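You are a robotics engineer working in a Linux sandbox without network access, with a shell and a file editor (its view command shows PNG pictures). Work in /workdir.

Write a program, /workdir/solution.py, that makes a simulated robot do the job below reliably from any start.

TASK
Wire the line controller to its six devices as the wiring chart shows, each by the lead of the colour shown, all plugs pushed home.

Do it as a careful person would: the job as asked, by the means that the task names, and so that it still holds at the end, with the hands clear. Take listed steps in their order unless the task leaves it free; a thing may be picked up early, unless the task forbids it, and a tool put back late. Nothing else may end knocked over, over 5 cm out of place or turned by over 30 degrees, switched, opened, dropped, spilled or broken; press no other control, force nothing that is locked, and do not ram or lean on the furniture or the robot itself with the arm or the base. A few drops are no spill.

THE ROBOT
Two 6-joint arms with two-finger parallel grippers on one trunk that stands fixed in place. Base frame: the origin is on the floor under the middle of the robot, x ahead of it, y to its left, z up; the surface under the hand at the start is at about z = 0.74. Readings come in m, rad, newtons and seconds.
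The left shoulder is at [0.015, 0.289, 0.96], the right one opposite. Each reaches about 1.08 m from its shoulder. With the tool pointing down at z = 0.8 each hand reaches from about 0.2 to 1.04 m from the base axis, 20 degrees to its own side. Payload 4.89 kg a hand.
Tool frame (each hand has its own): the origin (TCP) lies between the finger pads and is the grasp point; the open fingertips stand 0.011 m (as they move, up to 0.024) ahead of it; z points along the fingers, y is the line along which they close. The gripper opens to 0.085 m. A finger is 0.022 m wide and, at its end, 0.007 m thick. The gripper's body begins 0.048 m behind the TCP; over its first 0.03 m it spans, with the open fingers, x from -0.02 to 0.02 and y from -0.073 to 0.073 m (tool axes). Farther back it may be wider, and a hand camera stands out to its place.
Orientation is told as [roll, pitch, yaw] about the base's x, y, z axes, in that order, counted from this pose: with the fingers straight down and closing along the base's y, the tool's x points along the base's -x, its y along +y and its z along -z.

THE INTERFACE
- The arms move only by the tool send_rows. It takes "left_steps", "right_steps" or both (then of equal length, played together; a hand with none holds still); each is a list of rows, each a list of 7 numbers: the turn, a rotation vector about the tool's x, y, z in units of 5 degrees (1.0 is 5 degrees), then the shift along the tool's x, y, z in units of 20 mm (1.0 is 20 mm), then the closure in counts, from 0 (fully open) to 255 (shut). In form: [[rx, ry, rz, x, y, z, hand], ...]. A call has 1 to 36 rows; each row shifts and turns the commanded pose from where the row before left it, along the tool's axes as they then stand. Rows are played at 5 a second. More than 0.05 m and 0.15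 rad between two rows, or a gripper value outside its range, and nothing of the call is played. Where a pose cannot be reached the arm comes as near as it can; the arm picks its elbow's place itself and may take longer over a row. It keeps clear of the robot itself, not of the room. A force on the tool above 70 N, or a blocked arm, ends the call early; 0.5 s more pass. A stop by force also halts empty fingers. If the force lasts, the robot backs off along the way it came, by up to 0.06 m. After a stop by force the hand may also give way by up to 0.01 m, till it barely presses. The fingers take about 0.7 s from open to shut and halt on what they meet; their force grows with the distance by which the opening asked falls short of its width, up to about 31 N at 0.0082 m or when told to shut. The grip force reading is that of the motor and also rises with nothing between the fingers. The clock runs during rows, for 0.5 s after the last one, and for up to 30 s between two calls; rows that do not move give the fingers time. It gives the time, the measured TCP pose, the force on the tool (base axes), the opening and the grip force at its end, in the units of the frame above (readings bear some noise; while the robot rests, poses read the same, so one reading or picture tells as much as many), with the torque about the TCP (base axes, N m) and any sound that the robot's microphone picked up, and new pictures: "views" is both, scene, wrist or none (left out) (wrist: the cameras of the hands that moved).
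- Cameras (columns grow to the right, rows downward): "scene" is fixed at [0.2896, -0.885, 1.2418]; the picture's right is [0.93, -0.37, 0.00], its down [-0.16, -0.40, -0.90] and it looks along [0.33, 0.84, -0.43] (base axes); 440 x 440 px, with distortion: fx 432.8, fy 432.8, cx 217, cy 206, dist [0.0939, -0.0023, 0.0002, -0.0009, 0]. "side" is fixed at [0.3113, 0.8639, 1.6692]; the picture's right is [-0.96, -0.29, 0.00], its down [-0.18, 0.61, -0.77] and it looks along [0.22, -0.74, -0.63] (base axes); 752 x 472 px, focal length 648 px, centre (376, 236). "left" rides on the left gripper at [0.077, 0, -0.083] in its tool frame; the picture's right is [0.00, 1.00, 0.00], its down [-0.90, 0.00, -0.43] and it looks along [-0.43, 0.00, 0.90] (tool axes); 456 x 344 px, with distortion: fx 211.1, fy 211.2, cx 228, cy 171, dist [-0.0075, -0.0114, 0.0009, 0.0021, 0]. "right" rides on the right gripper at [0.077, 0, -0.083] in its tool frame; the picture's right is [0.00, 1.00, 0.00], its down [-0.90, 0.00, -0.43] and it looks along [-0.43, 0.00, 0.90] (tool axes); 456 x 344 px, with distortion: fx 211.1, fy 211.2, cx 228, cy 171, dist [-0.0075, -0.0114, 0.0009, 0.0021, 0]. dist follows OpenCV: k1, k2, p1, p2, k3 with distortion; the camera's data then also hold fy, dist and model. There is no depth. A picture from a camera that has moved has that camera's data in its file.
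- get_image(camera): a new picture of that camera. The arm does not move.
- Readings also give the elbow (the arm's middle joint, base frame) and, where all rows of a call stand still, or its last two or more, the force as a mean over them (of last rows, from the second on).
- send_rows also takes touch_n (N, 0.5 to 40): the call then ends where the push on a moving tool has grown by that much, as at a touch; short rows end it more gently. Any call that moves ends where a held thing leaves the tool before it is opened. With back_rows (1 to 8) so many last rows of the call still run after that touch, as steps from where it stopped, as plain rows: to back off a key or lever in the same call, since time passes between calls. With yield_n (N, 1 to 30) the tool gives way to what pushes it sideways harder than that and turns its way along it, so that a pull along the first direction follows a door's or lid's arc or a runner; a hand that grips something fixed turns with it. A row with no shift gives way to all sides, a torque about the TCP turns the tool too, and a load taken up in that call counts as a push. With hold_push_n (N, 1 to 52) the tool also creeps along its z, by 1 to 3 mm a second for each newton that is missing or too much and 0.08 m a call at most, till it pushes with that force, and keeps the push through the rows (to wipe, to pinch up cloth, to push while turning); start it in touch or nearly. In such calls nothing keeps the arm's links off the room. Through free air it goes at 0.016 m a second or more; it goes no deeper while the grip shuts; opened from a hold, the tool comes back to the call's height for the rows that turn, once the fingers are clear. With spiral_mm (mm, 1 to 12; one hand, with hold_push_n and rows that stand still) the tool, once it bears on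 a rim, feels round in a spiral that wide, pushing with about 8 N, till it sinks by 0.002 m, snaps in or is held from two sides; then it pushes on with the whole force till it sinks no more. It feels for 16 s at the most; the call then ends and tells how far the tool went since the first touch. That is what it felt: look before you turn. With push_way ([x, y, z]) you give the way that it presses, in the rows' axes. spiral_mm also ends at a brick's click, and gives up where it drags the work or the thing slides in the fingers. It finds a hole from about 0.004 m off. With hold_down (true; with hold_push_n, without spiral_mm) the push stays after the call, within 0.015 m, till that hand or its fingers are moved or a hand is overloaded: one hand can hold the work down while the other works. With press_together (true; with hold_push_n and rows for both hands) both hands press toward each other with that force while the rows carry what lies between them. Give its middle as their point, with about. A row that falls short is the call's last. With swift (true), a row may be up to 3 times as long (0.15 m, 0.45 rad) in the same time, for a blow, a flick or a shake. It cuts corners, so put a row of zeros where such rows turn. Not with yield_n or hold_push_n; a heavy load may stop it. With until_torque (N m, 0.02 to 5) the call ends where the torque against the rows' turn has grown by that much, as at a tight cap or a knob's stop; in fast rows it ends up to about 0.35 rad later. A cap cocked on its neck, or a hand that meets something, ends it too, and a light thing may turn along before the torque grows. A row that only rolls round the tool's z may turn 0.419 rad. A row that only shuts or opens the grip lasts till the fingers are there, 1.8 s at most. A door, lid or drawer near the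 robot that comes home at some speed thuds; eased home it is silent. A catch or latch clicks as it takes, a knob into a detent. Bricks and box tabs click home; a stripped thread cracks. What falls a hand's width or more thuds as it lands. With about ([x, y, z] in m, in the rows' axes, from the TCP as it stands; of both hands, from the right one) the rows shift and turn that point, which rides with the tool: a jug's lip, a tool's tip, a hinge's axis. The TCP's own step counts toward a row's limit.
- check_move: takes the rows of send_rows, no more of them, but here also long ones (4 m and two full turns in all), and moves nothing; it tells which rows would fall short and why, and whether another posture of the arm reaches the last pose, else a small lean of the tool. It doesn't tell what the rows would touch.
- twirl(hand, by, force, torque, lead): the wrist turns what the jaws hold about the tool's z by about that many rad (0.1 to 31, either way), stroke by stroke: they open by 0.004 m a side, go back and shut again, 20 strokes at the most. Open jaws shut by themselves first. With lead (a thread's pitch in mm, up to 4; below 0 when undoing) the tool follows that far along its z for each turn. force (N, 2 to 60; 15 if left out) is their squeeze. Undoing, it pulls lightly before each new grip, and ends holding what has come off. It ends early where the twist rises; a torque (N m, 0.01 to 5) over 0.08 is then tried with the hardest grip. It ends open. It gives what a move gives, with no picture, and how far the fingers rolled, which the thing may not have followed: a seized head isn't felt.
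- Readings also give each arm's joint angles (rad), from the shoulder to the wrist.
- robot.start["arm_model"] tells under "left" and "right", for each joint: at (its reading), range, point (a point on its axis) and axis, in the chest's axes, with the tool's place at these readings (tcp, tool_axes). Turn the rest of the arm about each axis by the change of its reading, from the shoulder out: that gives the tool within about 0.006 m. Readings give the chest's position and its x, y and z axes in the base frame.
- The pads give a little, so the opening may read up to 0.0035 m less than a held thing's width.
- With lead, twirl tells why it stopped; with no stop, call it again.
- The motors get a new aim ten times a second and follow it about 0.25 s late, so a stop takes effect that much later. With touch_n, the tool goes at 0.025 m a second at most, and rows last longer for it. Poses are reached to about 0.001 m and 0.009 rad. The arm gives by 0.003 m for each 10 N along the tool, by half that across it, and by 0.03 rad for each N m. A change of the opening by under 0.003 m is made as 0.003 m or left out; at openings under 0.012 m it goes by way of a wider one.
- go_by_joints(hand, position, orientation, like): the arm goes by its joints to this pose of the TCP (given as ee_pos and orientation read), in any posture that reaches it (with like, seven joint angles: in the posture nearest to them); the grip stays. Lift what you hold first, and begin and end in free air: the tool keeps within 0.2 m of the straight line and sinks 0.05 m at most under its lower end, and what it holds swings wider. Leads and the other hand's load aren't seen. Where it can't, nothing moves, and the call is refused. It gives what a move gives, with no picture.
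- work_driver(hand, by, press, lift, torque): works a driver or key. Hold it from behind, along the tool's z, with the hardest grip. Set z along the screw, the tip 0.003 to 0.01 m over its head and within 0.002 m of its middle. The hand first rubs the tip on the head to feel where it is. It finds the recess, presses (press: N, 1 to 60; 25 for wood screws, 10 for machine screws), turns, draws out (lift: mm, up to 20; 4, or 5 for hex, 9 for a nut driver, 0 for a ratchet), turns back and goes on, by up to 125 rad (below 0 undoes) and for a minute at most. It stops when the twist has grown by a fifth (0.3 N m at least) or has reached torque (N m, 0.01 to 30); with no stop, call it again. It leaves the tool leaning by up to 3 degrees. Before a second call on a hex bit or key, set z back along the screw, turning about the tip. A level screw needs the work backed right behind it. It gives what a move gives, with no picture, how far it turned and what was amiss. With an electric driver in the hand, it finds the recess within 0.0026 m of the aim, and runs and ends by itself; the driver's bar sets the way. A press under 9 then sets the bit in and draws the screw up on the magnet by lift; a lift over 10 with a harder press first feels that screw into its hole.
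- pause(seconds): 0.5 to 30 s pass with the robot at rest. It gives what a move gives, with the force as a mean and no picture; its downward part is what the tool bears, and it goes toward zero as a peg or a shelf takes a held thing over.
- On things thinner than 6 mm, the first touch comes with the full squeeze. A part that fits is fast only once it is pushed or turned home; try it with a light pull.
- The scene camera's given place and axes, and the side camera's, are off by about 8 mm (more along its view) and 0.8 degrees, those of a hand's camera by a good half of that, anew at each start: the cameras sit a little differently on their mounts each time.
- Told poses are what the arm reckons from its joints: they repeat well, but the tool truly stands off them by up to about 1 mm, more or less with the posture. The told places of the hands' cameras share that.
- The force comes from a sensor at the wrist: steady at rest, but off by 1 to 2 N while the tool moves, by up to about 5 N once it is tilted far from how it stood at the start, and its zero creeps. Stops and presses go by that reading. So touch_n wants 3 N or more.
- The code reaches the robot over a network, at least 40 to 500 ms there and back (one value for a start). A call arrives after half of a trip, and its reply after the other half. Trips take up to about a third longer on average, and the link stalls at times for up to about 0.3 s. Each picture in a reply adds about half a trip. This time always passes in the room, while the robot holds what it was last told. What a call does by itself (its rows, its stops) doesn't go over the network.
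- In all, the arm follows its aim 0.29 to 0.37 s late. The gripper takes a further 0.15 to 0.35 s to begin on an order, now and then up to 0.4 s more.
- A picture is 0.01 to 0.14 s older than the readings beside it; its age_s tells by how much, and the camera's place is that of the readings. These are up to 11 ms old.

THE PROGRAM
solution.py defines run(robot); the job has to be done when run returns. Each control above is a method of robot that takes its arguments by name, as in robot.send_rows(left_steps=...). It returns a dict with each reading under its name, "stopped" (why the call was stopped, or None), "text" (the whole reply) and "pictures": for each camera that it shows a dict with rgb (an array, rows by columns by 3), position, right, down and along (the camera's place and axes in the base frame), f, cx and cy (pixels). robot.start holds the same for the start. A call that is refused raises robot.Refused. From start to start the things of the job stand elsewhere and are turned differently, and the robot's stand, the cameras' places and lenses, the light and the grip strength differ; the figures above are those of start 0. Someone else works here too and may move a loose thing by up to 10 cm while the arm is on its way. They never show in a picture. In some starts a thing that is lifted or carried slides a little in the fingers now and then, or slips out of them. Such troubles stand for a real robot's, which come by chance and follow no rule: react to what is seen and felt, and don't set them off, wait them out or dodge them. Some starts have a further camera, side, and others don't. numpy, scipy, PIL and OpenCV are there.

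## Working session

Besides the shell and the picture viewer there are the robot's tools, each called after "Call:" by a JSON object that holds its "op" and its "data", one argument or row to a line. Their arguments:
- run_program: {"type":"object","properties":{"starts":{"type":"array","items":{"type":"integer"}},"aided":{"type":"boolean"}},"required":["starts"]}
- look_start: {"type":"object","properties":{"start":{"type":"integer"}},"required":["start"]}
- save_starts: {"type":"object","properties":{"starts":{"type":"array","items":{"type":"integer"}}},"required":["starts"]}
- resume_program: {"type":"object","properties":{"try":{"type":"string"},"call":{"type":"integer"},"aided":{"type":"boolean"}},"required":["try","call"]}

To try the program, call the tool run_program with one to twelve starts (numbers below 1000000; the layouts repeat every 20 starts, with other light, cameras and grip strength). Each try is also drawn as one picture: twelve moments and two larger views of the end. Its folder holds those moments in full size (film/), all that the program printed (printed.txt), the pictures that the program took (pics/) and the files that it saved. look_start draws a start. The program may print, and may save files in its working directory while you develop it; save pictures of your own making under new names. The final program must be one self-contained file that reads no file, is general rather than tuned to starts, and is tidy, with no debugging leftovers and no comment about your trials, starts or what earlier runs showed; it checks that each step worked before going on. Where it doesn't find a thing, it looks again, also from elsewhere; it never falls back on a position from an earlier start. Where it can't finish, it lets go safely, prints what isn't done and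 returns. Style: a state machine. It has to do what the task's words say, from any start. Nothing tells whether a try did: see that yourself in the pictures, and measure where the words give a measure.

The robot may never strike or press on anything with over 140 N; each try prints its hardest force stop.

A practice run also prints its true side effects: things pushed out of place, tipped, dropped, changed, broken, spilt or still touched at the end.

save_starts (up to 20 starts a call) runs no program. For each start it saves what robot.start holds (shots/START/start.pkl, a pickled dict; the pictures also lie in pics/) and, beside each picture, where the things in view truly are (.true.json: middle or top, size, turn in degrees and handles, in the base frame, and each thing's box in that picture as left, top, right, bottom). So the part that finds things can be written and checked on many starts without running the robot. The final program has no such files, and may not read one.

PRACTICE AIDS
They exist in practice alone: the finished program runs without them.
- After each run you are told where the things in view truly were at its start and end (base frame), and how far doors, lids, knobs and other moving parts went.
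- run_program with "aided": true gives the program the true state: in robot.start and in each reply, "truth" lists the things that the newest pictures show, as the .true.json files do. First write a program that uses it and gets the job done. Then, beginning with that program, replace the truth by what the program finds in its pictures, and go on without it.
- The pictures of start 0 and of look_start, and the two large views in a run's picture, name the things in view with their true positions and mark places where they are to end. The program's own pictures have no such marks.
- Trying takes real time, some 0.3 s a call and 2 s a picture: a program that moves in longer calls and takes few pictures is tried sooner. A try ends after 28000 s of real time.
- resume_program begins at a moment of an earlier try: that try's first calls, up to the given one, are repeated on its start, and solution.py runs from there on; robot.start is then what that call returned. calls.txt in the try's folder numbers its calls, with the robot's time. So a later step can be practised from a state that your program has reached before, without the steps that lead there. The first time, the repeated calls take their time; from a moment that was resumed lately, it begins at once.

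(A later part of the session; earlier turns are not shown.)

Call:
{"op": "run_program", "data": {
  "starts": [0,1,3,8],
  "aided": true
}}

```text
start 0: the program ran to its end; ended at 1714 s after 785 calls; force stops 0; side effects: none; picture: runs/013_start0/film.png
truly, at the start (base frame, m): red lead middle [0.868, 0.185, 0.743]; red plug middle [0.759, 0.222, 0.746], turned -101.0 degrees; red plug middle [0.753, 0.191, 0.746], turned -101.0 degrees; white lead middle [0.793, -0.413, 0.743]; white plug middle [0.681, -0.404, 0.746], turned -89.0 degrees; white plug middle [0.68, -0.423, 0.746], turned -92.0 degrees; blue lead middle [0.623, -0.052, 0.767]; blue plug middle [0.515, -0.037, 0.746], turned -88.0 degrees; blue plug middle [0.516, -0.068, 0.746], turned -88.0 degrees; yellow lead middle [0.621, -0.422, 0.743]; yellow plug middle [0.519, -0.37, 0.746], turned -84.0 degrees; yellow plug middle [0.522, -0.402, 0.746], turned -84.0 degrees; purple lead middle [0.799, 0.102, 0.743]; purple plug middle [0.691, 0.139, 0.746], turned -101.0 degrees; purple plug middle [0.685, 0.107, 0.746], turned -101.0 degrees; orange lead middle [0.716, -0.364, 0.743]
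truly, at the end (base frame, m): red lead middle [0.795, -0.078, 0.815]; red plug middle [0.68, -0.108, 0.788], turned -51.0 degrees; red plug middle [0.799, -0.034, 0.802], turned 164.0 degrees; white lead middle [0.78, -0.034, 0.826]; white plug middle [0.678, -0.002, 0.788], turned -47.0 degrees; white plug middle [0.799, -0.074, 0.802], turned 170.0 degrees; blue lead middle [0.716, -0.137, 0.835]; blue plug middle [0.799, -0.115, 0.802], turned -11.0 degrees; blue plug middle [0.679, -0.214, 0.788], turned 42.0 degrees; yellow lead middle [0.736, -0.079, 0.821]; yellow plug middle [0.799, -0.154, 0.802], turned 173.0 degrees; yellow plug middle [0.679, -0.055, 0.788], turned -110.0 degrees; purple lead middle [0.744, -0.185, 0.803]; purple plug middle [0.678, -0.268, 0.789], turned -49.0 degrees; purple plug middle [0.799, -0.195, 0.802], turned 28.0 degrees; orange lead middle [0.738, -0.154, 0.855]
chart: port 1 red to device 3, port 2 white to device 1, port 3 blue to device 5, port 4 yellow to device 2, port 5 purple to device 6, port 6 orange to device 4
END 1714 filled [0, 1, 2, 3, 4, 5, 6, 7, 8, 9, 10, 11] looks [3, 4, 9, 3, 3, 4]

start 1: the program ran to its end; ended at 822 s after 450 calls; force stops 0; side effects: none; picture: runs/013_start1/film.png
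truly, at the start (base frame, m): red lead middle [0.602, 0.253, 0.743]; red plug middle [0.499, 0.247, 0.746], turned -103.0 degrees; red plug middle [0.492, 0.216, 0.746], turned -103.0 degrees; white lead middle [0.66, -0.179, 0.743]; white plug middle [0.547, -0.162, 0.746], turned -90.0 degrees; white plug middle [0.546, -0.194, 0.746], turned -90.0 degrees; blue lead middle [0.747, 0.218, 0.743]; blue plug middle [0.634, 0.237, 0.746], turned -92.0 degrees; blue plug middle [0.633, 0.206, 0.746], turned -92.0 degrees; yellow lead middle [0.846, -0.413, 0.743]; yellow plug middle [0.734, -0.39, 0.746], turned -94.0 degrees; yellow plug middle [0.732, -0.422, 0.746], turned -94.0 degrees; purple lead middle [0.83, 0.272, 0.743]; purple plug middle [0.734, 0.304, 0.746], turned -124.0 degrees; purple plug middle [0.716, 0.277, 0.746], turned -124.0 degrees; orange lead middle [0.612, -0.162, 0.746]
truly, at the end (base frame, m): red lead middle [0.78, 0.062, 0.813]; red plug middle [0.68, 0.042, 0.789], turned -119.0 degrees; red plug middle [0.799, 0.116, 0.802], turned 81.0 degrees; white lead middle [0.768, 0.147, 0.874]; white plug middle [0.799, 0.075, 0.802], turned 167.0 degrees; white plug middle [0.679, 0.148, 0.788], turned -133.0 degrees; blue lead middle [0.793, -0.002, 0.824]; blue plug middle [0.679, -0.064, 0.788], turned -119.0 degrees; blue plug middle [0.799, 0.036, 0.802], turned -9.0 degrees; yellow lead middle [0.592, 0.164, 0.777]; yellow plug middle [0.428, 0.157, 0.751], turned 165.0 degrees; yellow plug middle [0.679, 0.094, 0.788], turned -64.0 degrees; purple lead middle [0.83, 0.272, 0.743]; purple plug middle [0.734, 0.304, 0.746], turned -124.0 degrees; purple plug middle [0.716, 0.277, 0.746], turned -124.0 degrees; orange lead middle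 [0.595, -0.35, 0.744]
chart: port 1 red to device 3, port 2 white to device 1, port 3 blue to device 5, port 4 yellow to device 2, port 5 purple to device 6, port 6 orange to device 4
not done: the yellow lead could not be wired
END 822 filled [0, 1, 2, 4, 6, 7, 8] looks [3, 3, 3, 11, 0, 1]

start 3: the program ran to its end; ended at 1013 s after 539 calls; force stops 0; side effects: none; picture: runs/013_start3/film.png
truly, at the start (base frame, m): red lead middle [0.659, 0.11, 0.743]; red plug middle [0.545, 0.115, 0.746], turned -85.0 degrees; red plug middle [0.548, 0.084, 0.746], turned -85.0 degrees; white lead middle [0.587, -0.321, 0.746]; white plug middle [0.491, -0.261, 0.746], turned -84.0 degrees; white plug middle [0.495, -0.293, 0.746], turned -84.0 degrees; blue lead middle [0.617, 0.039, 0.743]; blue plug middle [0.532, 0.023, 0.746], turned -117.0 degrees; blue plug middle [0.518, -0.005, 0.746], turned -117.0 degrees; yellow lead middle [0.765, -0.476, 0.743]; yellow plug middle [0.652, -0.462, 0.746], turned -89.0 degrees; yellow plug middle [0.652, -0.494, 0.746], turned -89.0 degrees; purple lead middle [0.716, 0.209, 0.743]; purple plug middle [0.602, 0.195, 0.746], turned -75.0 degrees; purple plug middle [0.61, 0.164, 0.746], turned -75.0 degrees; orange lead middle [0.695, -0.336, 0.743]
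truly, at the end (base frame, m): red lead middle [0.765, -0.058, 0.813]; red plug middle [0.679, -0.108, 0.788], turned -125.0 degrees; red plug middle [0.799, -0.034, 0.803], turned -135.0 degrees; white lead middle [0.792, -0.048, 0.822]; white plug middle [0.799, -0.074, 0.802], turned -35.0 degrees; white plug middle [0.679, -0.003, 0.788], turned -65.0 degrees; blue lead middle [0.759, -0.137, 0.807]; blue plug middle [0.8, -0.114, 0.802], turned 173.0 degrees; blue plug middle [0.679, -0.214, 0.788], turned -50.0 degrees; yellow lead middle [0.71, -0.1, 0.808]; yellow plug middle [0.68, -0.055, 0.789], turned -73.0 degrees; yellow plug middle [0.799, -0.155, 0.802], turned 135.0 degrees; purple lead middle [0.752, -0.235, 0.817]; purple plug middle [0.8, -0.194, 0.803], turned 172.0 degrees; purple plug middle [0.679, -0.268, 0.788], turned -105.0 degrees; orange lead middle [0.487, -0.224, 0.743]
chart: port 1 red to device 3, port 2 white to device 1, port 3 blue to device 5, port 4 yellow to device 2, port 5 purple to device 6, port 6 orange to device 4
not done: the orange lead could not be wired
END 1012 filled [0, 1, 2, 4, 5, 6, 7, 8, 9, 10] looks [5, 4, 6, 2, 2, 11]

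start 8: the program ran to its end; ended at 953 s after 509 calls; force stops 0; side effects: none; picture: runs/013_start8/film.png
truly, at the start (base frame, m): red lead middle [0.549, 0.355, 0.743]; red plug middle [0.439, 0.323, 0.746], turned -66.0 degrees; red plug middle [0.452, 0.293, 0.746], turned -66.0 degrees; white lead middle [0.754, -0.25, 0.743]; white plug middle [0.64, -0.242, 0.746], turned -86.0 degrees; white plug middle [0.642, -0.274, 0.746], turned -86.0 degrees; blue lead middle [0.651, 0.234, 0.745]; blue plug middle [0.532, 0.237, 0.746], turned -87.0 degrees; blue plug middle [0.544, 0.214, 0.746], turned -86.0 degrees; yellow lead middle [0.567, -0.319, 0.743]; yellow plug middle [0.471, -0.256, 0.746], turned -115.0 degrees; yellow plug middle [0.457, -0.285, 0.746], turned -115.0 degrees; purple lead middle [0.555, 0.21, 0.743]; purple plug middle [0.441, 0.194, 0.746], turned -72.0 degrees; purple plug middle [0.453, 0.163, 0.746], turned -80.0 degrees; orange lead middle [0.541, -0.141, 0.744]
truly, at the end (base frame, m): red lead middle [0.717, 0.091, 0.811]; red plug middle [0.629, 0.042, 0.788], turned -122.0 degrees; red plug middle [0.749, 0.115, 0.802], turned -137.0 degrees; white lead middle [0.725, 0.152, 0.816]; white plug middle [0.749, 0.075, 0.802], turned -82.0 degrees; white plug middle [0.63, 0.148, 0.788], turned -61.0 degrees; blue lead middle [0.722, 0.022, 0.823]; blue plug middle [0.629, -0.064, 0.788], turned -117.0 degrees; blue plug middle [0.749, 0.035, 0.802], turned 24.0 degrees; yellow lead middle [0.722, 0.087, 0.843]; yellow plug middle [0.749, -0.004, 0.803], turned -43.0 degrees; yellow plug middle [0.629, 0.094, 0.788], turned -72.0 degrees; purple lead middle [0.376, -0.152, 0.75]; purple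 plug middle [0.541, -0.095, 0.752], turned 147.0 degrees; purple plug middle [0.314, -0.15, 0.747], turned 139.0 degrees; orange lead middle [0.54, -0.141, 0.744]
chart: port 1 red to device 3, port 2 white to device 1, port 3 blue to device 5, port 4 yellow to device 2, port 5 purple to device 6, port 6 orange to device 4
not done: the purple lead could not be wired
END 952 filled [0, 1, 2, 4, 5, 6, 7, 8, 9] looks [5, 2, 3, 2, 11, 0]
```

```bash
cd /workdir; cat > dev/brief.py <<'EOF'
"compact story of a run"
import re,sys
def brief(run,detail=False):
    print('---',run); line=''
    for l in open(f'/workdir/runs/{run}/log.txt'):
        l=l.rstrip()
        if l.startswith('   #'):
            if 'pop' in l or 'thud' in l: line+=' !'+re.search(r"heard[^']*",l)[0]
            m=re.search(r'g0\.\d+ (\w.*?)( \[|$)',l)
            if m and 'force on the tool changed' not in l: line+=' !STOP '+m[1][:70]
            continue
        m=re.match(r'\[(\d+)\] (.*)',l)
        if not m: line+=' '+l; continue
        t,x=m[1],m[2]; sq=lambda s:re.sub(r'\s+',' ',s).replace('[ ','[').replace(' ]',']')
        if x.startswith('=='):
            w=x.split()
            if w[1]=='find_plug': print(line); line=f'{t}s #{w[-1]} {w[2]}:'
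            elif w[1]=='take_plug': line+=f' take-{w[3][0]}'
            elif w[1] not in('next_plug','push_in'): line+=' '+w[1].replace('carry_to_','>')
        elif x.startswith('second'): line+=' L'+sq(x[12:])
        elif x.startswith('touch'): line+=' t'+x[9:]
        elif x.startswith('held'): line+=' S' if abs(float(re.findall(r'-?\d+\.?\d*',x)[-1]))>.5 else ' U'
        elif x.startswith('slide'): line+=f' sl{float(x.split()[1])*1000+1.8:.1f}'
        elif x.startswith('press'):
            n=re.findall(r'-?\d+\.?\d*',x); line+=f" ({float(n[1])*1000:.0f}:{-float(n[4])},{float(n[7]):.0f}N{' '+n[2]+','+n[3]+' F'+n[5]+','+n[6]+'*' if 'True' in x else ''})"
        elif x.startswith('try') and 'try [0. 0. 0.]' not in x: line+=' try'
        elif x.startswith('scan'): line+=' scan'
        elif x.startswith(('park','note')): line+=' '+x
        elif x.startswith('lay at'): line+=' @'+sq(x[7:])
        elif x.startswith('option') and detail: line+='\n      '+sq(x)
    print(line)
for r in sys.argv[1:]:
    if r!='-d': brief(r,'-d' in sys.argv)
EOF
python dev/brief.py 013_start0 013_start1
```

```text
--- 013_start0
 find_board measure_board study_chart plan_work scan park ['blue']
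68s #33 blue: take-r L[1.7 -0. 0.] 0.6 1.0 !STOP stopped in row 11 (right hand): the force on the tool change t-1.0 U lay_out @[0.3976 -0.5945 0.7469] -165 0.0 !STOP stopped in row 12 (right hand): the force on the tool change
117s #53 red: take-l L[1.4 -0.3 0.] -0.1 1.0 t0.2 U lay_out @[0.4576 -0.1945 0.7469] -90 0.02
165s #73 red: take-r L[-0.3 -2.1 0.] -1.4 0.99 !STOP stopped in row 11 (right hand): the force on the tool change t-1.0 S >device sl1.0 (6:3.4,4N) (16:6.7,20N) (19:8.0,23N) (6:8.1,-2N) (6:8.0,-2N) (16:7.8,19N) (19:8.2,24N) (6:8.2,-1N) (6:8.0,-0N) (16:12.5,10N 2.3,-0.7 F-2.4,-1.4*) leave_plug
243s #108 red: take-r L[-0.9 0.1 -0.] -0.2 1.0 !STOP stopped in row 12 (right hand): the force on the tool change t-1.0 S >port sl-2.4 (6:2.5,4N) (16:9.9,10N 0.4,-1.3 F0.3,-1.1*) leave_plug
291s #131 white: take-r L[-1. -0.1 0.] -3.8 0.98 !STOP stopped in row 11 (right hand): the force on the tool change t3.0
310s #139 white: take-r L[1.4 -0. 0.] 1.0 1.0 !STOP stopped in row 10 (right hand): the force on the tool change t4.6 U lay_out @[0.3976 -0.1345 0.7469] 90 0.02
351s #158 white: take-r L[0.4 1.5 0.] -0.6 1.0 !STOP stopped in row 12 (right hand): the force on the tool change t-1.0 S >device sl-0.2 (6:3.3,4N) (16:10.7,11N 1.1,-0.9 F1.3,-1.6*) leave_plug
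411s #185 white: take-r L[-1.1 0.8 0.] 1.4 1.0 !STOP stopped in row 12 (right hand): the force on the tool change t-1.0 S >port sl-1.8 (6:2.9,5N) (16:10.4,12N 0.3,-1.3 F0.4,-0.3*) leave_plug
458s #208 blue: take-r L[-0.7 0.3 0.] -0.3 1.0 !STOP stopped in row 13 (right hand): the force on the tool change t-1.0 S >device sl-1.8 (6:3.3,5N) (16:10.3,13N 0.1,-0.9 F1.2,-1.4*) leave_plug
517s #234 blue: take-r L[-1.3 1.5 0.] -0.9 0.99 !STOP stopped in row 12 (right hand): the force on the tool change t-1.0 S >port sl-1.8 (6:2.5,6N) (16:8.3,17N) (19:8.3,23N) (6:6.2,2N) (6:6.0,1N) (16:8.4,16N) (19:8.4,23N) (6:6.2,2N) (6:5.8,2N) (16:8.2,18N) (19:8.9,24N) lay_out @[0.4176 -0.214 0.7469] 180 0.0 !STOP stopped in row 10 (right hand): the force on the tool change
600s #272 blue: take-r L[-2.8 1.2 0.] 4.0 0.94 !STOP stopped in row 12 (right hand): the force on the tool change t-0.8 S >port sl-0.4 (6:4.8,0N) (16:8.0,17N) (19:10.7,18N) (6:6.7,-0N) (6:6.4,0N) (16:11.1,12N) (19:12.6,15N) (6:6.7,-0N) (6:6.7,-0N) (16:13.0,9N) (19:13.9,12N) lay_out @[0.3957 -0.3166 0.7469] -160 0.07
680s #310 blue: take-r L[-3.4 1.1 -0.] -1.5 0.94 !STOP stopped in row 12 (right hand): the force on the tool change t-0.9 S >port sl-0.4 (6:4.8,0N) (16:5.3,21N) (19:8.6,22N) (6:5.9,-0N) (6:5.9,-0N) (16:9.5,14N) (19:11.5,17N) (6:6.6,-0N) (6:6.7,0N) (16:12.0,10N) (19:12.9,13N) lay_out @[0.4176 -0.214 0.7469] 180 0.0
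761s #348 blue: take-r L[-2.8 2.4 0.] -3.4 0.94 !STOP stopped in row 13 (right hand): the force on the tool change t-1.0 S >port sl13.8 (6:5.3,1N) (16:6.0,21N) (19:9.2,21N) (6:6.9,0N) (6:6.2,0N) (16:10.4,14N) (19:12.0,16N) (6:6.8,-0N) (6:7.0,-0N) (16:12.5,11N) (19:13.6,13N) lay_out @[0.3957 -0.3166 0.7469] -160 0.07
841s #386 blue: take-r L[-3.6 0.7 0.] 0.5 0.93 !STOP stopped in row 12 (right hand): the force on the tool change t-0.9 S >port sl0.4 (6:5.6,1N) (16:6.6,21N) (19:10.7,20N) (6:7.1,-0N) (6:6.9,-0N) (16:11.0,12N) (19:12.5,17N) (6:7.4,-0N) (6:7.4,0N) (16:12.6,10N) (19:14.0,13N) lay_out @[0.4176 -0.214 0.7469] 180 0.0
923s #424 blue: take-r L[-2.9 2.2 0.] 1.3 0.93 !STOP stopped in row 13 (right hand): the force on the tool change t-1.1 S >port sl0.2 (6:4.8,-0N) (16:8.3,16N) (19:10.7,18N) (6:6.3,-0N) (6:6.4,-0N) (16:10.8,12N) (19:12.3,15N) (6:6.7,-0N) (6:6.7,-1N) (16:12.5,9N) (19:13.6,12N) lay_out @[0.4019 -0.1654 0.7469] 170 0.03
1003s #462 blue: take-r L[-0.3 0.7 0.] 0.3 1.0 !STOP stopped in row 12 (right hand): the force on the tool change t-1.0 S >port sl-1.4 (6:3.6,6N) (16:11.3,12N -0.1,-1.3 F0.4,-1.6*) leave_plug
1050s #485 yellow: take-r L[-1.5 0.2 0.] -2.3 0.99 !STOP stopped in row 12 (right hand): the force on the tool change t-0.8 S >device sl-0.6 (6:3.2,5N) (16:8.0,16N) (19:8.9,20N) (6:6.7,3N) (6:6.1,2N) (16:6.9,19N) (19:9.8,20N) (6:8.0,-2N) (6:5.8,1N) (16:10.0,14N) (19:11.5,18N) lay_out @[0.4576 -0.1345 0.7469] 90 0.0
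1152s #529 yellow: take-r L[-1.5 1. -0.] 0.7 1.0 !STOP stopped in row 12 (right hand): the force on the tool change t-1.0 S >device sl-0.8 (6:3.5,6N) (16:10.4,12N 0.9,-0.5 F0.1,-0.9*) leave_plug
1210s #555 yellow: take-r L[-1.1 1.3 -0.] 0.3 1.0 !STOP stopped in row 13 (right hand): the force on the tool change t-1.1 S >port sl-0.8 (6:2.6,4N) (16:10.5,11N 0.3,-1.4 F-0.3,-0.4*) leave_plug
1258s #578 purple: take-l L[1.3 -0.1 0.] 0.9 0.99 t0.3 U lay_out @[0.4176 -0.1945 0.7469] -90 0.02
1308s #598 purple: take-r L[-0.3 -1.6 0.] -0.2 0.99 !STOP stopped in row 12 (right hand): the force on the tool change t-0.9 S >device sl0.4 (6:3.7,5N) (16:7.3,20N) (19:8.3,25N) (6:8.4,-1N) (6:8.3,-2N) (16:8.2,20N) (19:8.4,24N) (6:8.4,-1N) (6:8.1,-1N) (16:9.0,20N) (19:12.6,18N 1.9,-1.1 F-2.7,-0.4*) leave_plug
1388s #634 purple: take-r L[-0.6 0.5 -0.] 0.1 1.0 !STOP stopped in row 12 (right hand): the force on the tool change t-0.7 S >port sl-2.0 (6:3.2,6N) (16:10.7,13N -0.2,-1.5 F0.9,-0.3*) leave_plug
1436s #657 orange: take-r L[-0.5 0.5 0.] 0.9 0.99 !STOP stopped in row 13 (right hand): the force on the tool change t-1.0 S >device sl-0.8 (6:3.1,4N) (16:10.7,11N 0.4,-0.9 F1.8,-1.1*) leave_plug
1495s #683 orange: take-r L[-1.6 1.7 0.] -0.5 1.0 !STOP stopped in row 12 (right hand): the force on the tool change t-0.8 S >port sl-0.6 (6:3.3,3N) (16:6.5,21N) (19:8.3,22N) (6:7.2,-2N) (6:7.1,-3N) (16:7.2,19N) (19:8.4,23N) (6:5.3,1N) (6:5.2,2N) (16:8.9,17N) (19:9.3,22N) lay_out @[0.4176 -0.161 0.7469] 180 0.0
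1578s #721 orange: take-r L[-3.1 -0.2 0.] -4.6 0.93 !STOP stopped in row 13 (right hand): the force on the tool change t-0.9 S >port sl0.6 (6:5.5,0N) (16:8.6,16N) (19:11.1,17N) (6:6.1,0N) (6:6.3,-0N) (16:12.1,11N) (19:13.9,13N) (6:6.8,-0N) (6:6.6,0N) (16:14.1,7N) (19:15.5,11N) lay_out @[0.3822 -0.2131 0.7469] -170 0.03
1658s #759 orange: take-r L[-0.3 -1.5 -0.] 0.3 0.99 !STOP stopped in row 13 (right hand): the force on the tool change t-0.9 S >port sl0.6 (6:3.5,5N) (16:10.9,12N -0.1,-1.4 F1.2,-0.5*) leave_plug finish
--- 013_start1
 find_board measure_board study_chart plan_work scan park ['orange']
58s #33 orange: take-r L[1.6 -0.4 0.] 0.3 1.0 !STOP stopped in row 12 (right hand): the force on the tool change t-0.9 U lay_out @[0.3993 -0.3838 0.7472] -165 0.0 !STOP stopped in row 12 (right hand): the force on the tool change
97s #53 red: take-l L[-0.9 0.5 0.] -0.5 1.0 t0.0 S >device sl2.2 (6:3.3,6N) (16:10.4,12N 0.4,0.3 F-2.,-1.3*) leave_plug
147s #80 red: take-r L[1.2 1. 0.] 0.5 1.0 !STOP stopped in row 12 (right hand): the force on the tool change t-0.8 U lay_out @[0.4192 0.0427 0.7472] -180 0.0 !STOP stopped in row 10 (right hand): the force on the tool change
179s #97 red: take-r L[-1.6 0.3 0.] -0.0 1.0 !STOP stopped in row 13 (right hand): the force on the tool change t-1.0 S >port sl0.6 (6:3.3,5N) (16:11.1,12N 0.,-0. F-2.5,5.*) leave_plug
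217s #120 white: take-r L[2.3 0.3 0.] 359.0 0.99 !STOP stopped in row 12 (right hand): the force on the tool change t-0.8 U lay_out @[0.4792 0.0163 0.7472] 75 0.01 !STOP stopped in row 12 (right hand): the force on the tool change
258s #139 white: take-l L[0.7 1.7 0.] 0.2 1.0 t0.5 S >device sl1.2 (6:2.9,4N) (16:10.2,12N 0.3,0.4 F-0.3,-1.2*) leave_plug
309s #166 white: take-r L[-2.2 -0.7 0.] -1.6 1.0 !STOP stopped in row 12 (right hand): the force on the tool change t-0.8 S >port sl1.4 (6:3.2,5N) (16:10.7,10N -0.3,-0.5 F0.,3.1*) leave_plug
354s #190 blue: take-l L[-1. 0. -0.] -1.8 0.98 t0.1 S >device sl2.4 (6:3.0,5N) (16:10.3,10N 0.3,0.1 F-2.,-0.9*) leave_plug
408s #217 blue: take-r L[-1.6 -0.7 0.] 1.1 1.0 !STOP stopped in row 12 (right hand): the force on the tool change t-0.6 S >port sl1.2 (6:3.2,5N) (16:8.0,16N) (19:8.4,20N) (6:6.3,0N) (6:6.1,-0N) (16:8.0,16N) (19:8.8,19N) (6:6.3,1N) (6:6.3,1N) (16:8.1,17N) (19:8.5,22N) lay_out @[0.4192 -0.0633 0.7472] -180 0.0
482s #256 blue: take-r L[-1.2 -0.4 0.] -1.2 1.0 !STOP stopped in row 12 (right hand): the force on the tool change t-0.7 S >port sl0.4 (6:2.8,5N) (16:10.4,11N 0.3,0.1 F-0.1,2.8*) leave_plug
520s #279 yellow: take-r L[-1.1 0.2 -0.] -1.7 1.0 !STOP stopped in row 12 (right hand): the force on the tool change t-0.8 S >device sl0.8 (6:3.1,5N) (16:10.4,12N 0.5,-0.2 F0.2,-2.9*) leave_plug
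570s #305 yellow: take-r L[-1.8 -0.6 0.] -2.0 1.0 !STOP stopped in row 13 (right hand): the force on the tool change t-0.8 S >port sl0.2 (6:3.1,6N) (16:7.5,16N) (19:8.0,21N) (6:7.1,-1N) (6:7.1,-2N) (16:7.7,16N) (19:8.2,21N) (6:7.2,-1N) (6:7.1,0N) (16:7.6,17N) (19:8.7,21N) lay_out @[0.4192 0.0957 0.7472] -180 0.0
641s #343 yellow: take-r L[-2.6 -1.4 0.] -0.6 0.96 !STOP stopped in row 13 (right hand): the force on the tool change t-0.9 S >port sl2.2 (6:4.9,2N) (16:5.2,21N) (19:5.9,26N) (6:5.9,3N) (6:6.0,3N) (16:7.5,19N) (19:7.8,24N) (6:7.0,2N) (6:6.0,4N) (16:7.6,21N) (19:7.6,27N) lay_out @[0.3837 0.0436 0.7472] -170 0.03
710s #381 yellow: take-r L[-2.4 -2.7 0.] 5.0 0.92 !STOP stopped in row 13 (right hand): the force on the tool change t-0.7 S >port sl3.6 (6:5.7,0N) (16:7.4,17N) (19:8.5,21N) (6:7.4,1N) (6:6.4,-0N) (16:8.9,15N) (19:10.3,19N) (6:6.9,0N) (6:7.1,0N) (16:7.9,19N) (19:8.3,23N) lay_out @[0.4231 0.1409 0.7472] 170 0.03
779s #419 yellow: take-r L[2.9 2.9 0.] -2.0 0.95
786s #424 yellow: take-l L[3.8 5.6 0.] -9.1 0.94
799s #430 yellow: take-l L[4.1 6.2 0.] -5.6 0.94
805s #435 yellow: take-l L[4.3 5.4 0.] -5.4 0.94
811s #440 yellow: take-l L[4. 5.3 0.] -5.0 0.94
816s #445 yellow: take-l L[3.6 5.5 0.] -7.9 0.92
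822s #450 yellow:
```

```bash
cd /workdir && python dev/brief.py 013_start3 013_start8; grep -h calibration runs/013_start*/log.txt
```

```text
--- 013_start3
 find_board measure_board study_chart plan_work scan park ['blue']
61s #33 blue: take-r L[1.2 -0.8 0.] -0.4 0.99 !STOP stopped in row 12 (right hand): the force on the tool change t-0.9 U lay_out @[0.36 -0.5344 0.7467] 180 0.05 !STOP stopped in row 12 (right hand): the force on the tool change
106s #53 red: take-l L[-0.3 0.4 -0.] -0.4 0.99 t-0.1 S >device sl1.2 (6:3.4,4N) (16:11.2,10N 0.7,0.2 F-0.2,0.6*) leave_plug
159s #80 red: take-r L[-1. -0.1 0.] -0.9 0.99 !STOP stopped in row 12 (right hand): the force on the tool change t-0.7 S >port sl1.0 (6:2.2,5N) (16:7.2,16N) (19:8.1,20N) (6:7.6,-3N) (6:7.6,-4N) (16:7.9,14N) (19:8.9,18N) (6:8.4,-4N) (6:8.0,-4N) (16:8.1,14N) (19:8.8,20N) lay_out @[0.4198 -0.1079 0.7467] -180 0.0
237s #119 red: take-r L[-3.3 1.1 0.] 2.6 0.93 !STOP stopped in row 12 (right hand): the force on the tool change t-0.7 S >port sl2.4 (6:5.0,3N) (16:6.2,21N) (19:8.5,22N) (6:7.4,-0N) (6:7.4,-0N) (16:9.1,16N) (19:11.3,18N) (6:7.4,-0N) (6:7.3,-1N) (16:11.8,11N) (19:13.5,14N) lay_out @[0.3844 -0.0558 0.7467] 170 0.03
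309s #157 red:
312s #159 red: take-r L[0.4 1.1 0.] -0.4 0.99 !STOP stopped in row 12 (right hand): the force on the tool change t-0.6 S >port sl-0.2 (6:2.5,4N) (16:10.1,11N 0.1,0.3 F-0.7,2.8*) leave_plug
356s #183 white: take-r L[2. 0.3 0.] 0.3 1.0 !STOP stopped in row 13 (right hand): the force on the tool change t-0.9 U lay_out @[0.4599 -0.1944 0.7467] -90 0.02 !STOP stopped in row 10 (right hand): the force on the tool change
397s #202 white: take-r L[0.4 -2.2 0.] -2.6 0.99 !STOP stopped in row 13 (right hand): the force on the tool change t-1.1 S >device sl1.0 (6:3.2,4N) (16:10.8,10N 0.,0.2 F-0.9,-0.2*) leave_plug
443s #228 white:
448s #230 white: take-r L[-1.3 0.1 0.] -0.5 1.0 !STOP stopped in row 13 (right hand): the force on the tool change t-1.0 S >port sl0.6 (6:2.6,5N) (16:10.0,12N 0.6,0.2 F0.3,4.1*) leave_plug
488s #253 blue: take-r L[-2.8 -3.1 0.] -3.7 0.94
499s #258 blue: take-r L[-2.4 -1.4 0.] -2.1 0.94 !STOP stopped in row 12 (right hand): the force on the tool change t-0.9 S >device sl2.8 (6:5.5,2N) (16:8.5,19N) (19:12.7,15N) (6:7.3,-1N) (6:7.7,-0N) (16:12.8,8N) (19:13.2,15N) (6:7.4,-1N) (6:7.3,-1N) (16:13.4,9N) (19:13.8,15N) lay_out @[0.3799 -0.1944 0.7467] -90 0.03
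587s #302 blue: take-r L[0.2 0.2 0.] 0.5 1.0 !STOP stopped in row 12 (right hand): the force on the tool change t-0.9 S >device sl0.0 (6:3.2,5N) (16:10.6,15N -0.1,0.3 F-1.,0.9*) leave_plug
638s #328 blue:
643s #330 blue: take-r L[-1.1 -0.3 0.] -0.5 0.99 !STOP stopped in row 11 (right hand): the force on the tool change t-0.7 S >port sl1.0 (6:3.5,7N) (16:10.3,14N 0.6,0.1 F0.7,4.2*) leave_plug
684s #353 yellow: take-r L[-0.8 -0.1 0.] -359.2 0.98 !STOP stopped in row 13 (right hand): the force on the tool change t-0.9 S >device sl1.6 (6:3.2,4N) (16:10.7,10N 0.6,-0.1 F-0.1,-1.3*) leave_plug
736s #379 yellow: take-r L[-0.9 0.9 -0.] -0.1 1.0 !STOP stopped in row 12 (right hand): the force on the tool change t-0.6 S >port sl0.4 (6:3.0,6N) (16:7.1,19N) (19:10.2,19N) (6:5.7,2N) (6:5.8,3N) (16:10.1,15N) (19:14.0,12N -0.3,0.5 F0.1,3.5*) leave_plug
789s #407 purple: take-l L[-0.2 0.3 0.] -1.6 0.99 t0.0 S >device sl1.4 (6:2.9,3N) (16:6.9,15N) (19:11.3,12N 1.2,0. F-1.4,1.1*) leave_plug
846s #435 purple: take-r L[-1.1 -0.5 0.] -0.3 0.99 !STOP stopped in row 12 (right hand): the force on the tool change t-0.9 S >port sl1.4 (6:3.4,6N) (16:10.5,13N 0.5,-0.2 F0.8,4.3*) leave_plug
892s #459 orange: take-r L[1.5 -1.9 0.] -1.4 0.99 t10.3
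908s #467 orange: take-r L[1.1 -1. 0.] 2.4 0.98 t10.9
919s #475 orange: take-r L[1.1 -1.8 0.] -1.7 0.99 t10.0
931s #483 orange: take-r L[1.3 -1.4 0.] -2.3 0.98 t10.0
943s #491 orange: take-r L[1.1 -1.4 0.] -0.5 0.99 t9.7
955s #499 orange: take-r L[0.9 -1.5 0.] -0.8 0.99 t9.9
966s #507 orange: take-r L[1.6 -1.3 0.] 2.6 0.99 t10.7
978s #515 orange: take-r L[1.3 -1.1 0.] 1.1 0.98 t11.0
989s #523 orange: take-r L[1. -1.8 0.] -1.0 0.99 t9.8
1001s #531 orange: take-r L[1. -0.7 0.] 1.1 0.99 t10.9
1012s #539 orange:
--- 013_start8
 find_board measure_board study_chart plan_work scan park []
58s #33 red: take-l L[-1. -0.3 -0.] -0.1 0.99 t0.6 S >device sl1.4 (6:2.6,5N) (16:10.2,11N 0.8,0.4 F-0.8,-0.2*) leave_plug
110s #60 red: take-r L[-1.2 0. -0.] -1.0 1.0 !STOP stopped in row 12 (right hand): the force on the tool change t-0.6 S >port sl1.2 (6:3.2,4N) (16:7.9,17N) (19:9.6,20N) (6:8.5,-5N) (6:8.2,-5N) (16:8.9,13N) (19:9.3,16N) (6:8.8,-4N) (6:8.4,-5N) (16:8.7,13N) (19:9.0,17N) lay_out @[0.3695 0.0418 0.7467] -180 0.0
186s #99 red: take-r L[-3.1 0. 0.] 2.8 0.93 !STOP stopped in row 12 (right hand): the force on the tool change t-0.5 S >port sl2.6 (6:4.6,1N) (16:7.2,15N) (19:9.0,18N) (6:5.8,0N) (6:6.0,0N) (16:9.5,13N) (19:11.0,16N) (6:6.2,1N) (6:6.5,1N) (16:11.3,10N) (19:12.6,14N) lay_out @[0.3342 -0.0103 0.7467] -170 0.04
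256s #137 red:
258s #139 red: take-r L[-0. 0.9 0.] 2.1 1.0 !STOP stopped in row 11 (right hand): the force on the tool change t-0.5 S >port sl0.4 (6:3.0,5N) (16:10.8,12N 0.1,0.2 F0.1,0.7*) leave_plug
301s #162 white: take-r L[-1.5 0. 0.] 354.3 0.98 !STOP stopped in row 12 (right hand): the force on the tool change t-0.4 S >device sl1.0 (6:3.3,6N) (16:10.7,10N 0.8,-0.1 F-0.4,-0.1*) leave_plug
351s #188 white: take-r L[-1.8 1.2 -0.] -3.3 1.0 !STOP stopped in row 12 (right hand): the force on the tool change t-0.6 S >port sl1.8 (6:3.0,3N) (16:7.1,15N) (19:11.1,16N 0.2,-0.3 F-0.6,2.9*) leave_plug
395s #212 blue: take-l L[2.3 -0. 0.] 1.8 1.0 t4.6 U lay_out @[0.3695 0.0553 0.7467] 90 0.02
438s #232 blue: take-l L[0.1 3.6 0.] 0.1 1.0 t0.6 S >device sl2.2 (6:2.6,7N) (16:6.3,21N) (19:6.8,24N) (6:6.9,1N) (6:6.9,-0N) (16:6.7,20N) (19:7.0,25N) (6:7.0,1N) (6:7.0,1N) (16:11.3,13N 1.8,0.5 F-1.3,0.1*) leave_plug
500s #266 blue: take-r L[-1.5 -0. 0.] 1.5 0.99 !STOP stopped in row 12 (right hand): the force on the tool change t-0.6 S >port sl1.2 (6:3.6,6N) (16:10.4,12N -0.2,0.1 F-0.3,3.7*) leave_plug
545s #290 yellow: take-r L[-1. 0.9 -0.] -1.8 1.0 !STOP stopped in row 12 (right hand): the force on the tool change t-0.7 S >device sl0.8 (6:3.5,6N) (16:10.8,11N 1.,-0.1 F-0.2,-0.6*) leave_plug
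597s #316 yellow: take-r L[-0.4 1.2 -0.] -1.1 1.0 !STOP stopped in row 13 (right hand): the force on the tool change t-0.4 S >port sl0.6 (6:2.8,5N) (16:10.0,10N 0.7,-0.1 F1.5,0.3*) leave_plug
640s #339 purple: take-l L[-0.8 0.2 0.] 0.6 0.99 t0.6 S >device sl1.4 (6:2.8,6N) (16:10.4,11N 0.6,0.2 F0.5,2.4*) leave_plug
694s #366 purple: take-r L[-1.8 -0.2 0.] 0.3 0.99 !STOP stopped in row 12 (right hand): the force on the tool change t-0.7 S >port sl1.8 (6:3.5,5N) (16:7.8,18N) (19:10.0,20N) (6:9.1,-4N) (6:8.6,-4N) (16:9.2,16N) (19:10.7,20N) (6:9.5,-7N) (6:6.9,-1N) (16:8.9,15N) (19:9.9,20N) lay_out @[0.3697 -0.1172 0.7467] -180 0.0
769s #405 purple: take-r L[-3.8 2.3 0.] -1.2 0.91
777s #410 purple: take-r L[4.9 -1.5 0.] -0.1 0.93
783s #415 purple: take-r L[-3.7 2.3 0.] 1.1 0.92
790s #420 purple: take-r L[5. -1.8 0.] -1.3 0.94
797s #425 purple: take-r L[-3.4 2. -0.] 0.7 0.91 !STOP stopped in row 12 (right hand): the force on the tool change t-0.8 S >port sl1.2 (6:6.0,0N) (16:6.5,21N) (19:8.0,24N) (6:7.1,-0N) (6:7.0,0N) (16:8.3,17N) (19:11.2,18N) (6:7.0,-0N) (6:6.9,-0N) (16:11.3,12N) (19:13.4,15N) lay_out @[0.3736 -0.072 0.7467] 170 0.03
867s #463 purple:
870s #465 purple: take-r L[0.7 1.3 -0.] 1.2 1.0 !STOP stopped in row 12 (right hand): the force on the tool change t-0.6 S >port sl0.2 (6:3.5,4N) (16:7.7,16N) (19:10.0,18N) (6:6.2,-1N) (6:6.1,0N) (16:8.8,15N) (19:10.1,18N) (6:9.4,-5N) (6:6.8,-2N) (16:8.0,17N) (19:9.5,20N) lay_out @[0.3297 -0.1172 0.7467] -180 0.0 !heard: pop
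945s #504 purple: take-r L[-11.4 -11.4 0.] -151.4 0.46
952s #509 purple:
[25] calibration 51 [9, 12, 7, 11, 12] [0.14 0.33 1.69] [ 678.8 -134.6  739.8   -1.    -0.5   -3.4   -3.1   -5.9   -1.8    5.6]
[53] calibration 49 [8, 11, 7, 12, 11] [0.16 0.29 0.34] [ 677.6 -134.5  740.9   -0.1   -1.7    4.4    5.8   -3.1    2.     1.6]
[22] calibration 52 [10, 12, 7, 11, 12] [0.15 0.3  0.63] [680.1  14.6 740.1   1.2   0.5  -3.3  -0.   -5.3   6.4   3.4]
[46] calibration 49 [9, 11, 6, 11, 12] [0.16 0.31 0.48] [679.2  16.3 741.2   0.2  -0.6   5.4   1.6  -6.6   0.6  13.2]
[23] calibration 52 [10, 12, 7, 11, 12] [0.13 0.23 0.41] [ 678.5 -135.1  739.9    0.4   -0.5   -1.6   -3.8   -3.6   12.1   -1.8]
[48] calibration 51 [9, 12, 7, 12, 11] [0.15 0.31 0.4 ] [ 679.8 -134.2  740.7    0.5    3.6    1.4   -4.9   -9.     1.3    1.9]
[22] calibration 52 [9, 12, 8, 11, 12] [0.18 0.35 0.48] [629.2  13.8 740.   -0.1  -1.6   1.4  -0.9  -5.9   3.8   1.2]
[46] calibration 50 [9, 12, 6, 11, 12] [0.23 0.45 0.59] [629.6  15.6 740.7   1.1  -1.4   1.8  -0.6   0.2  -1.6   6.5]
```

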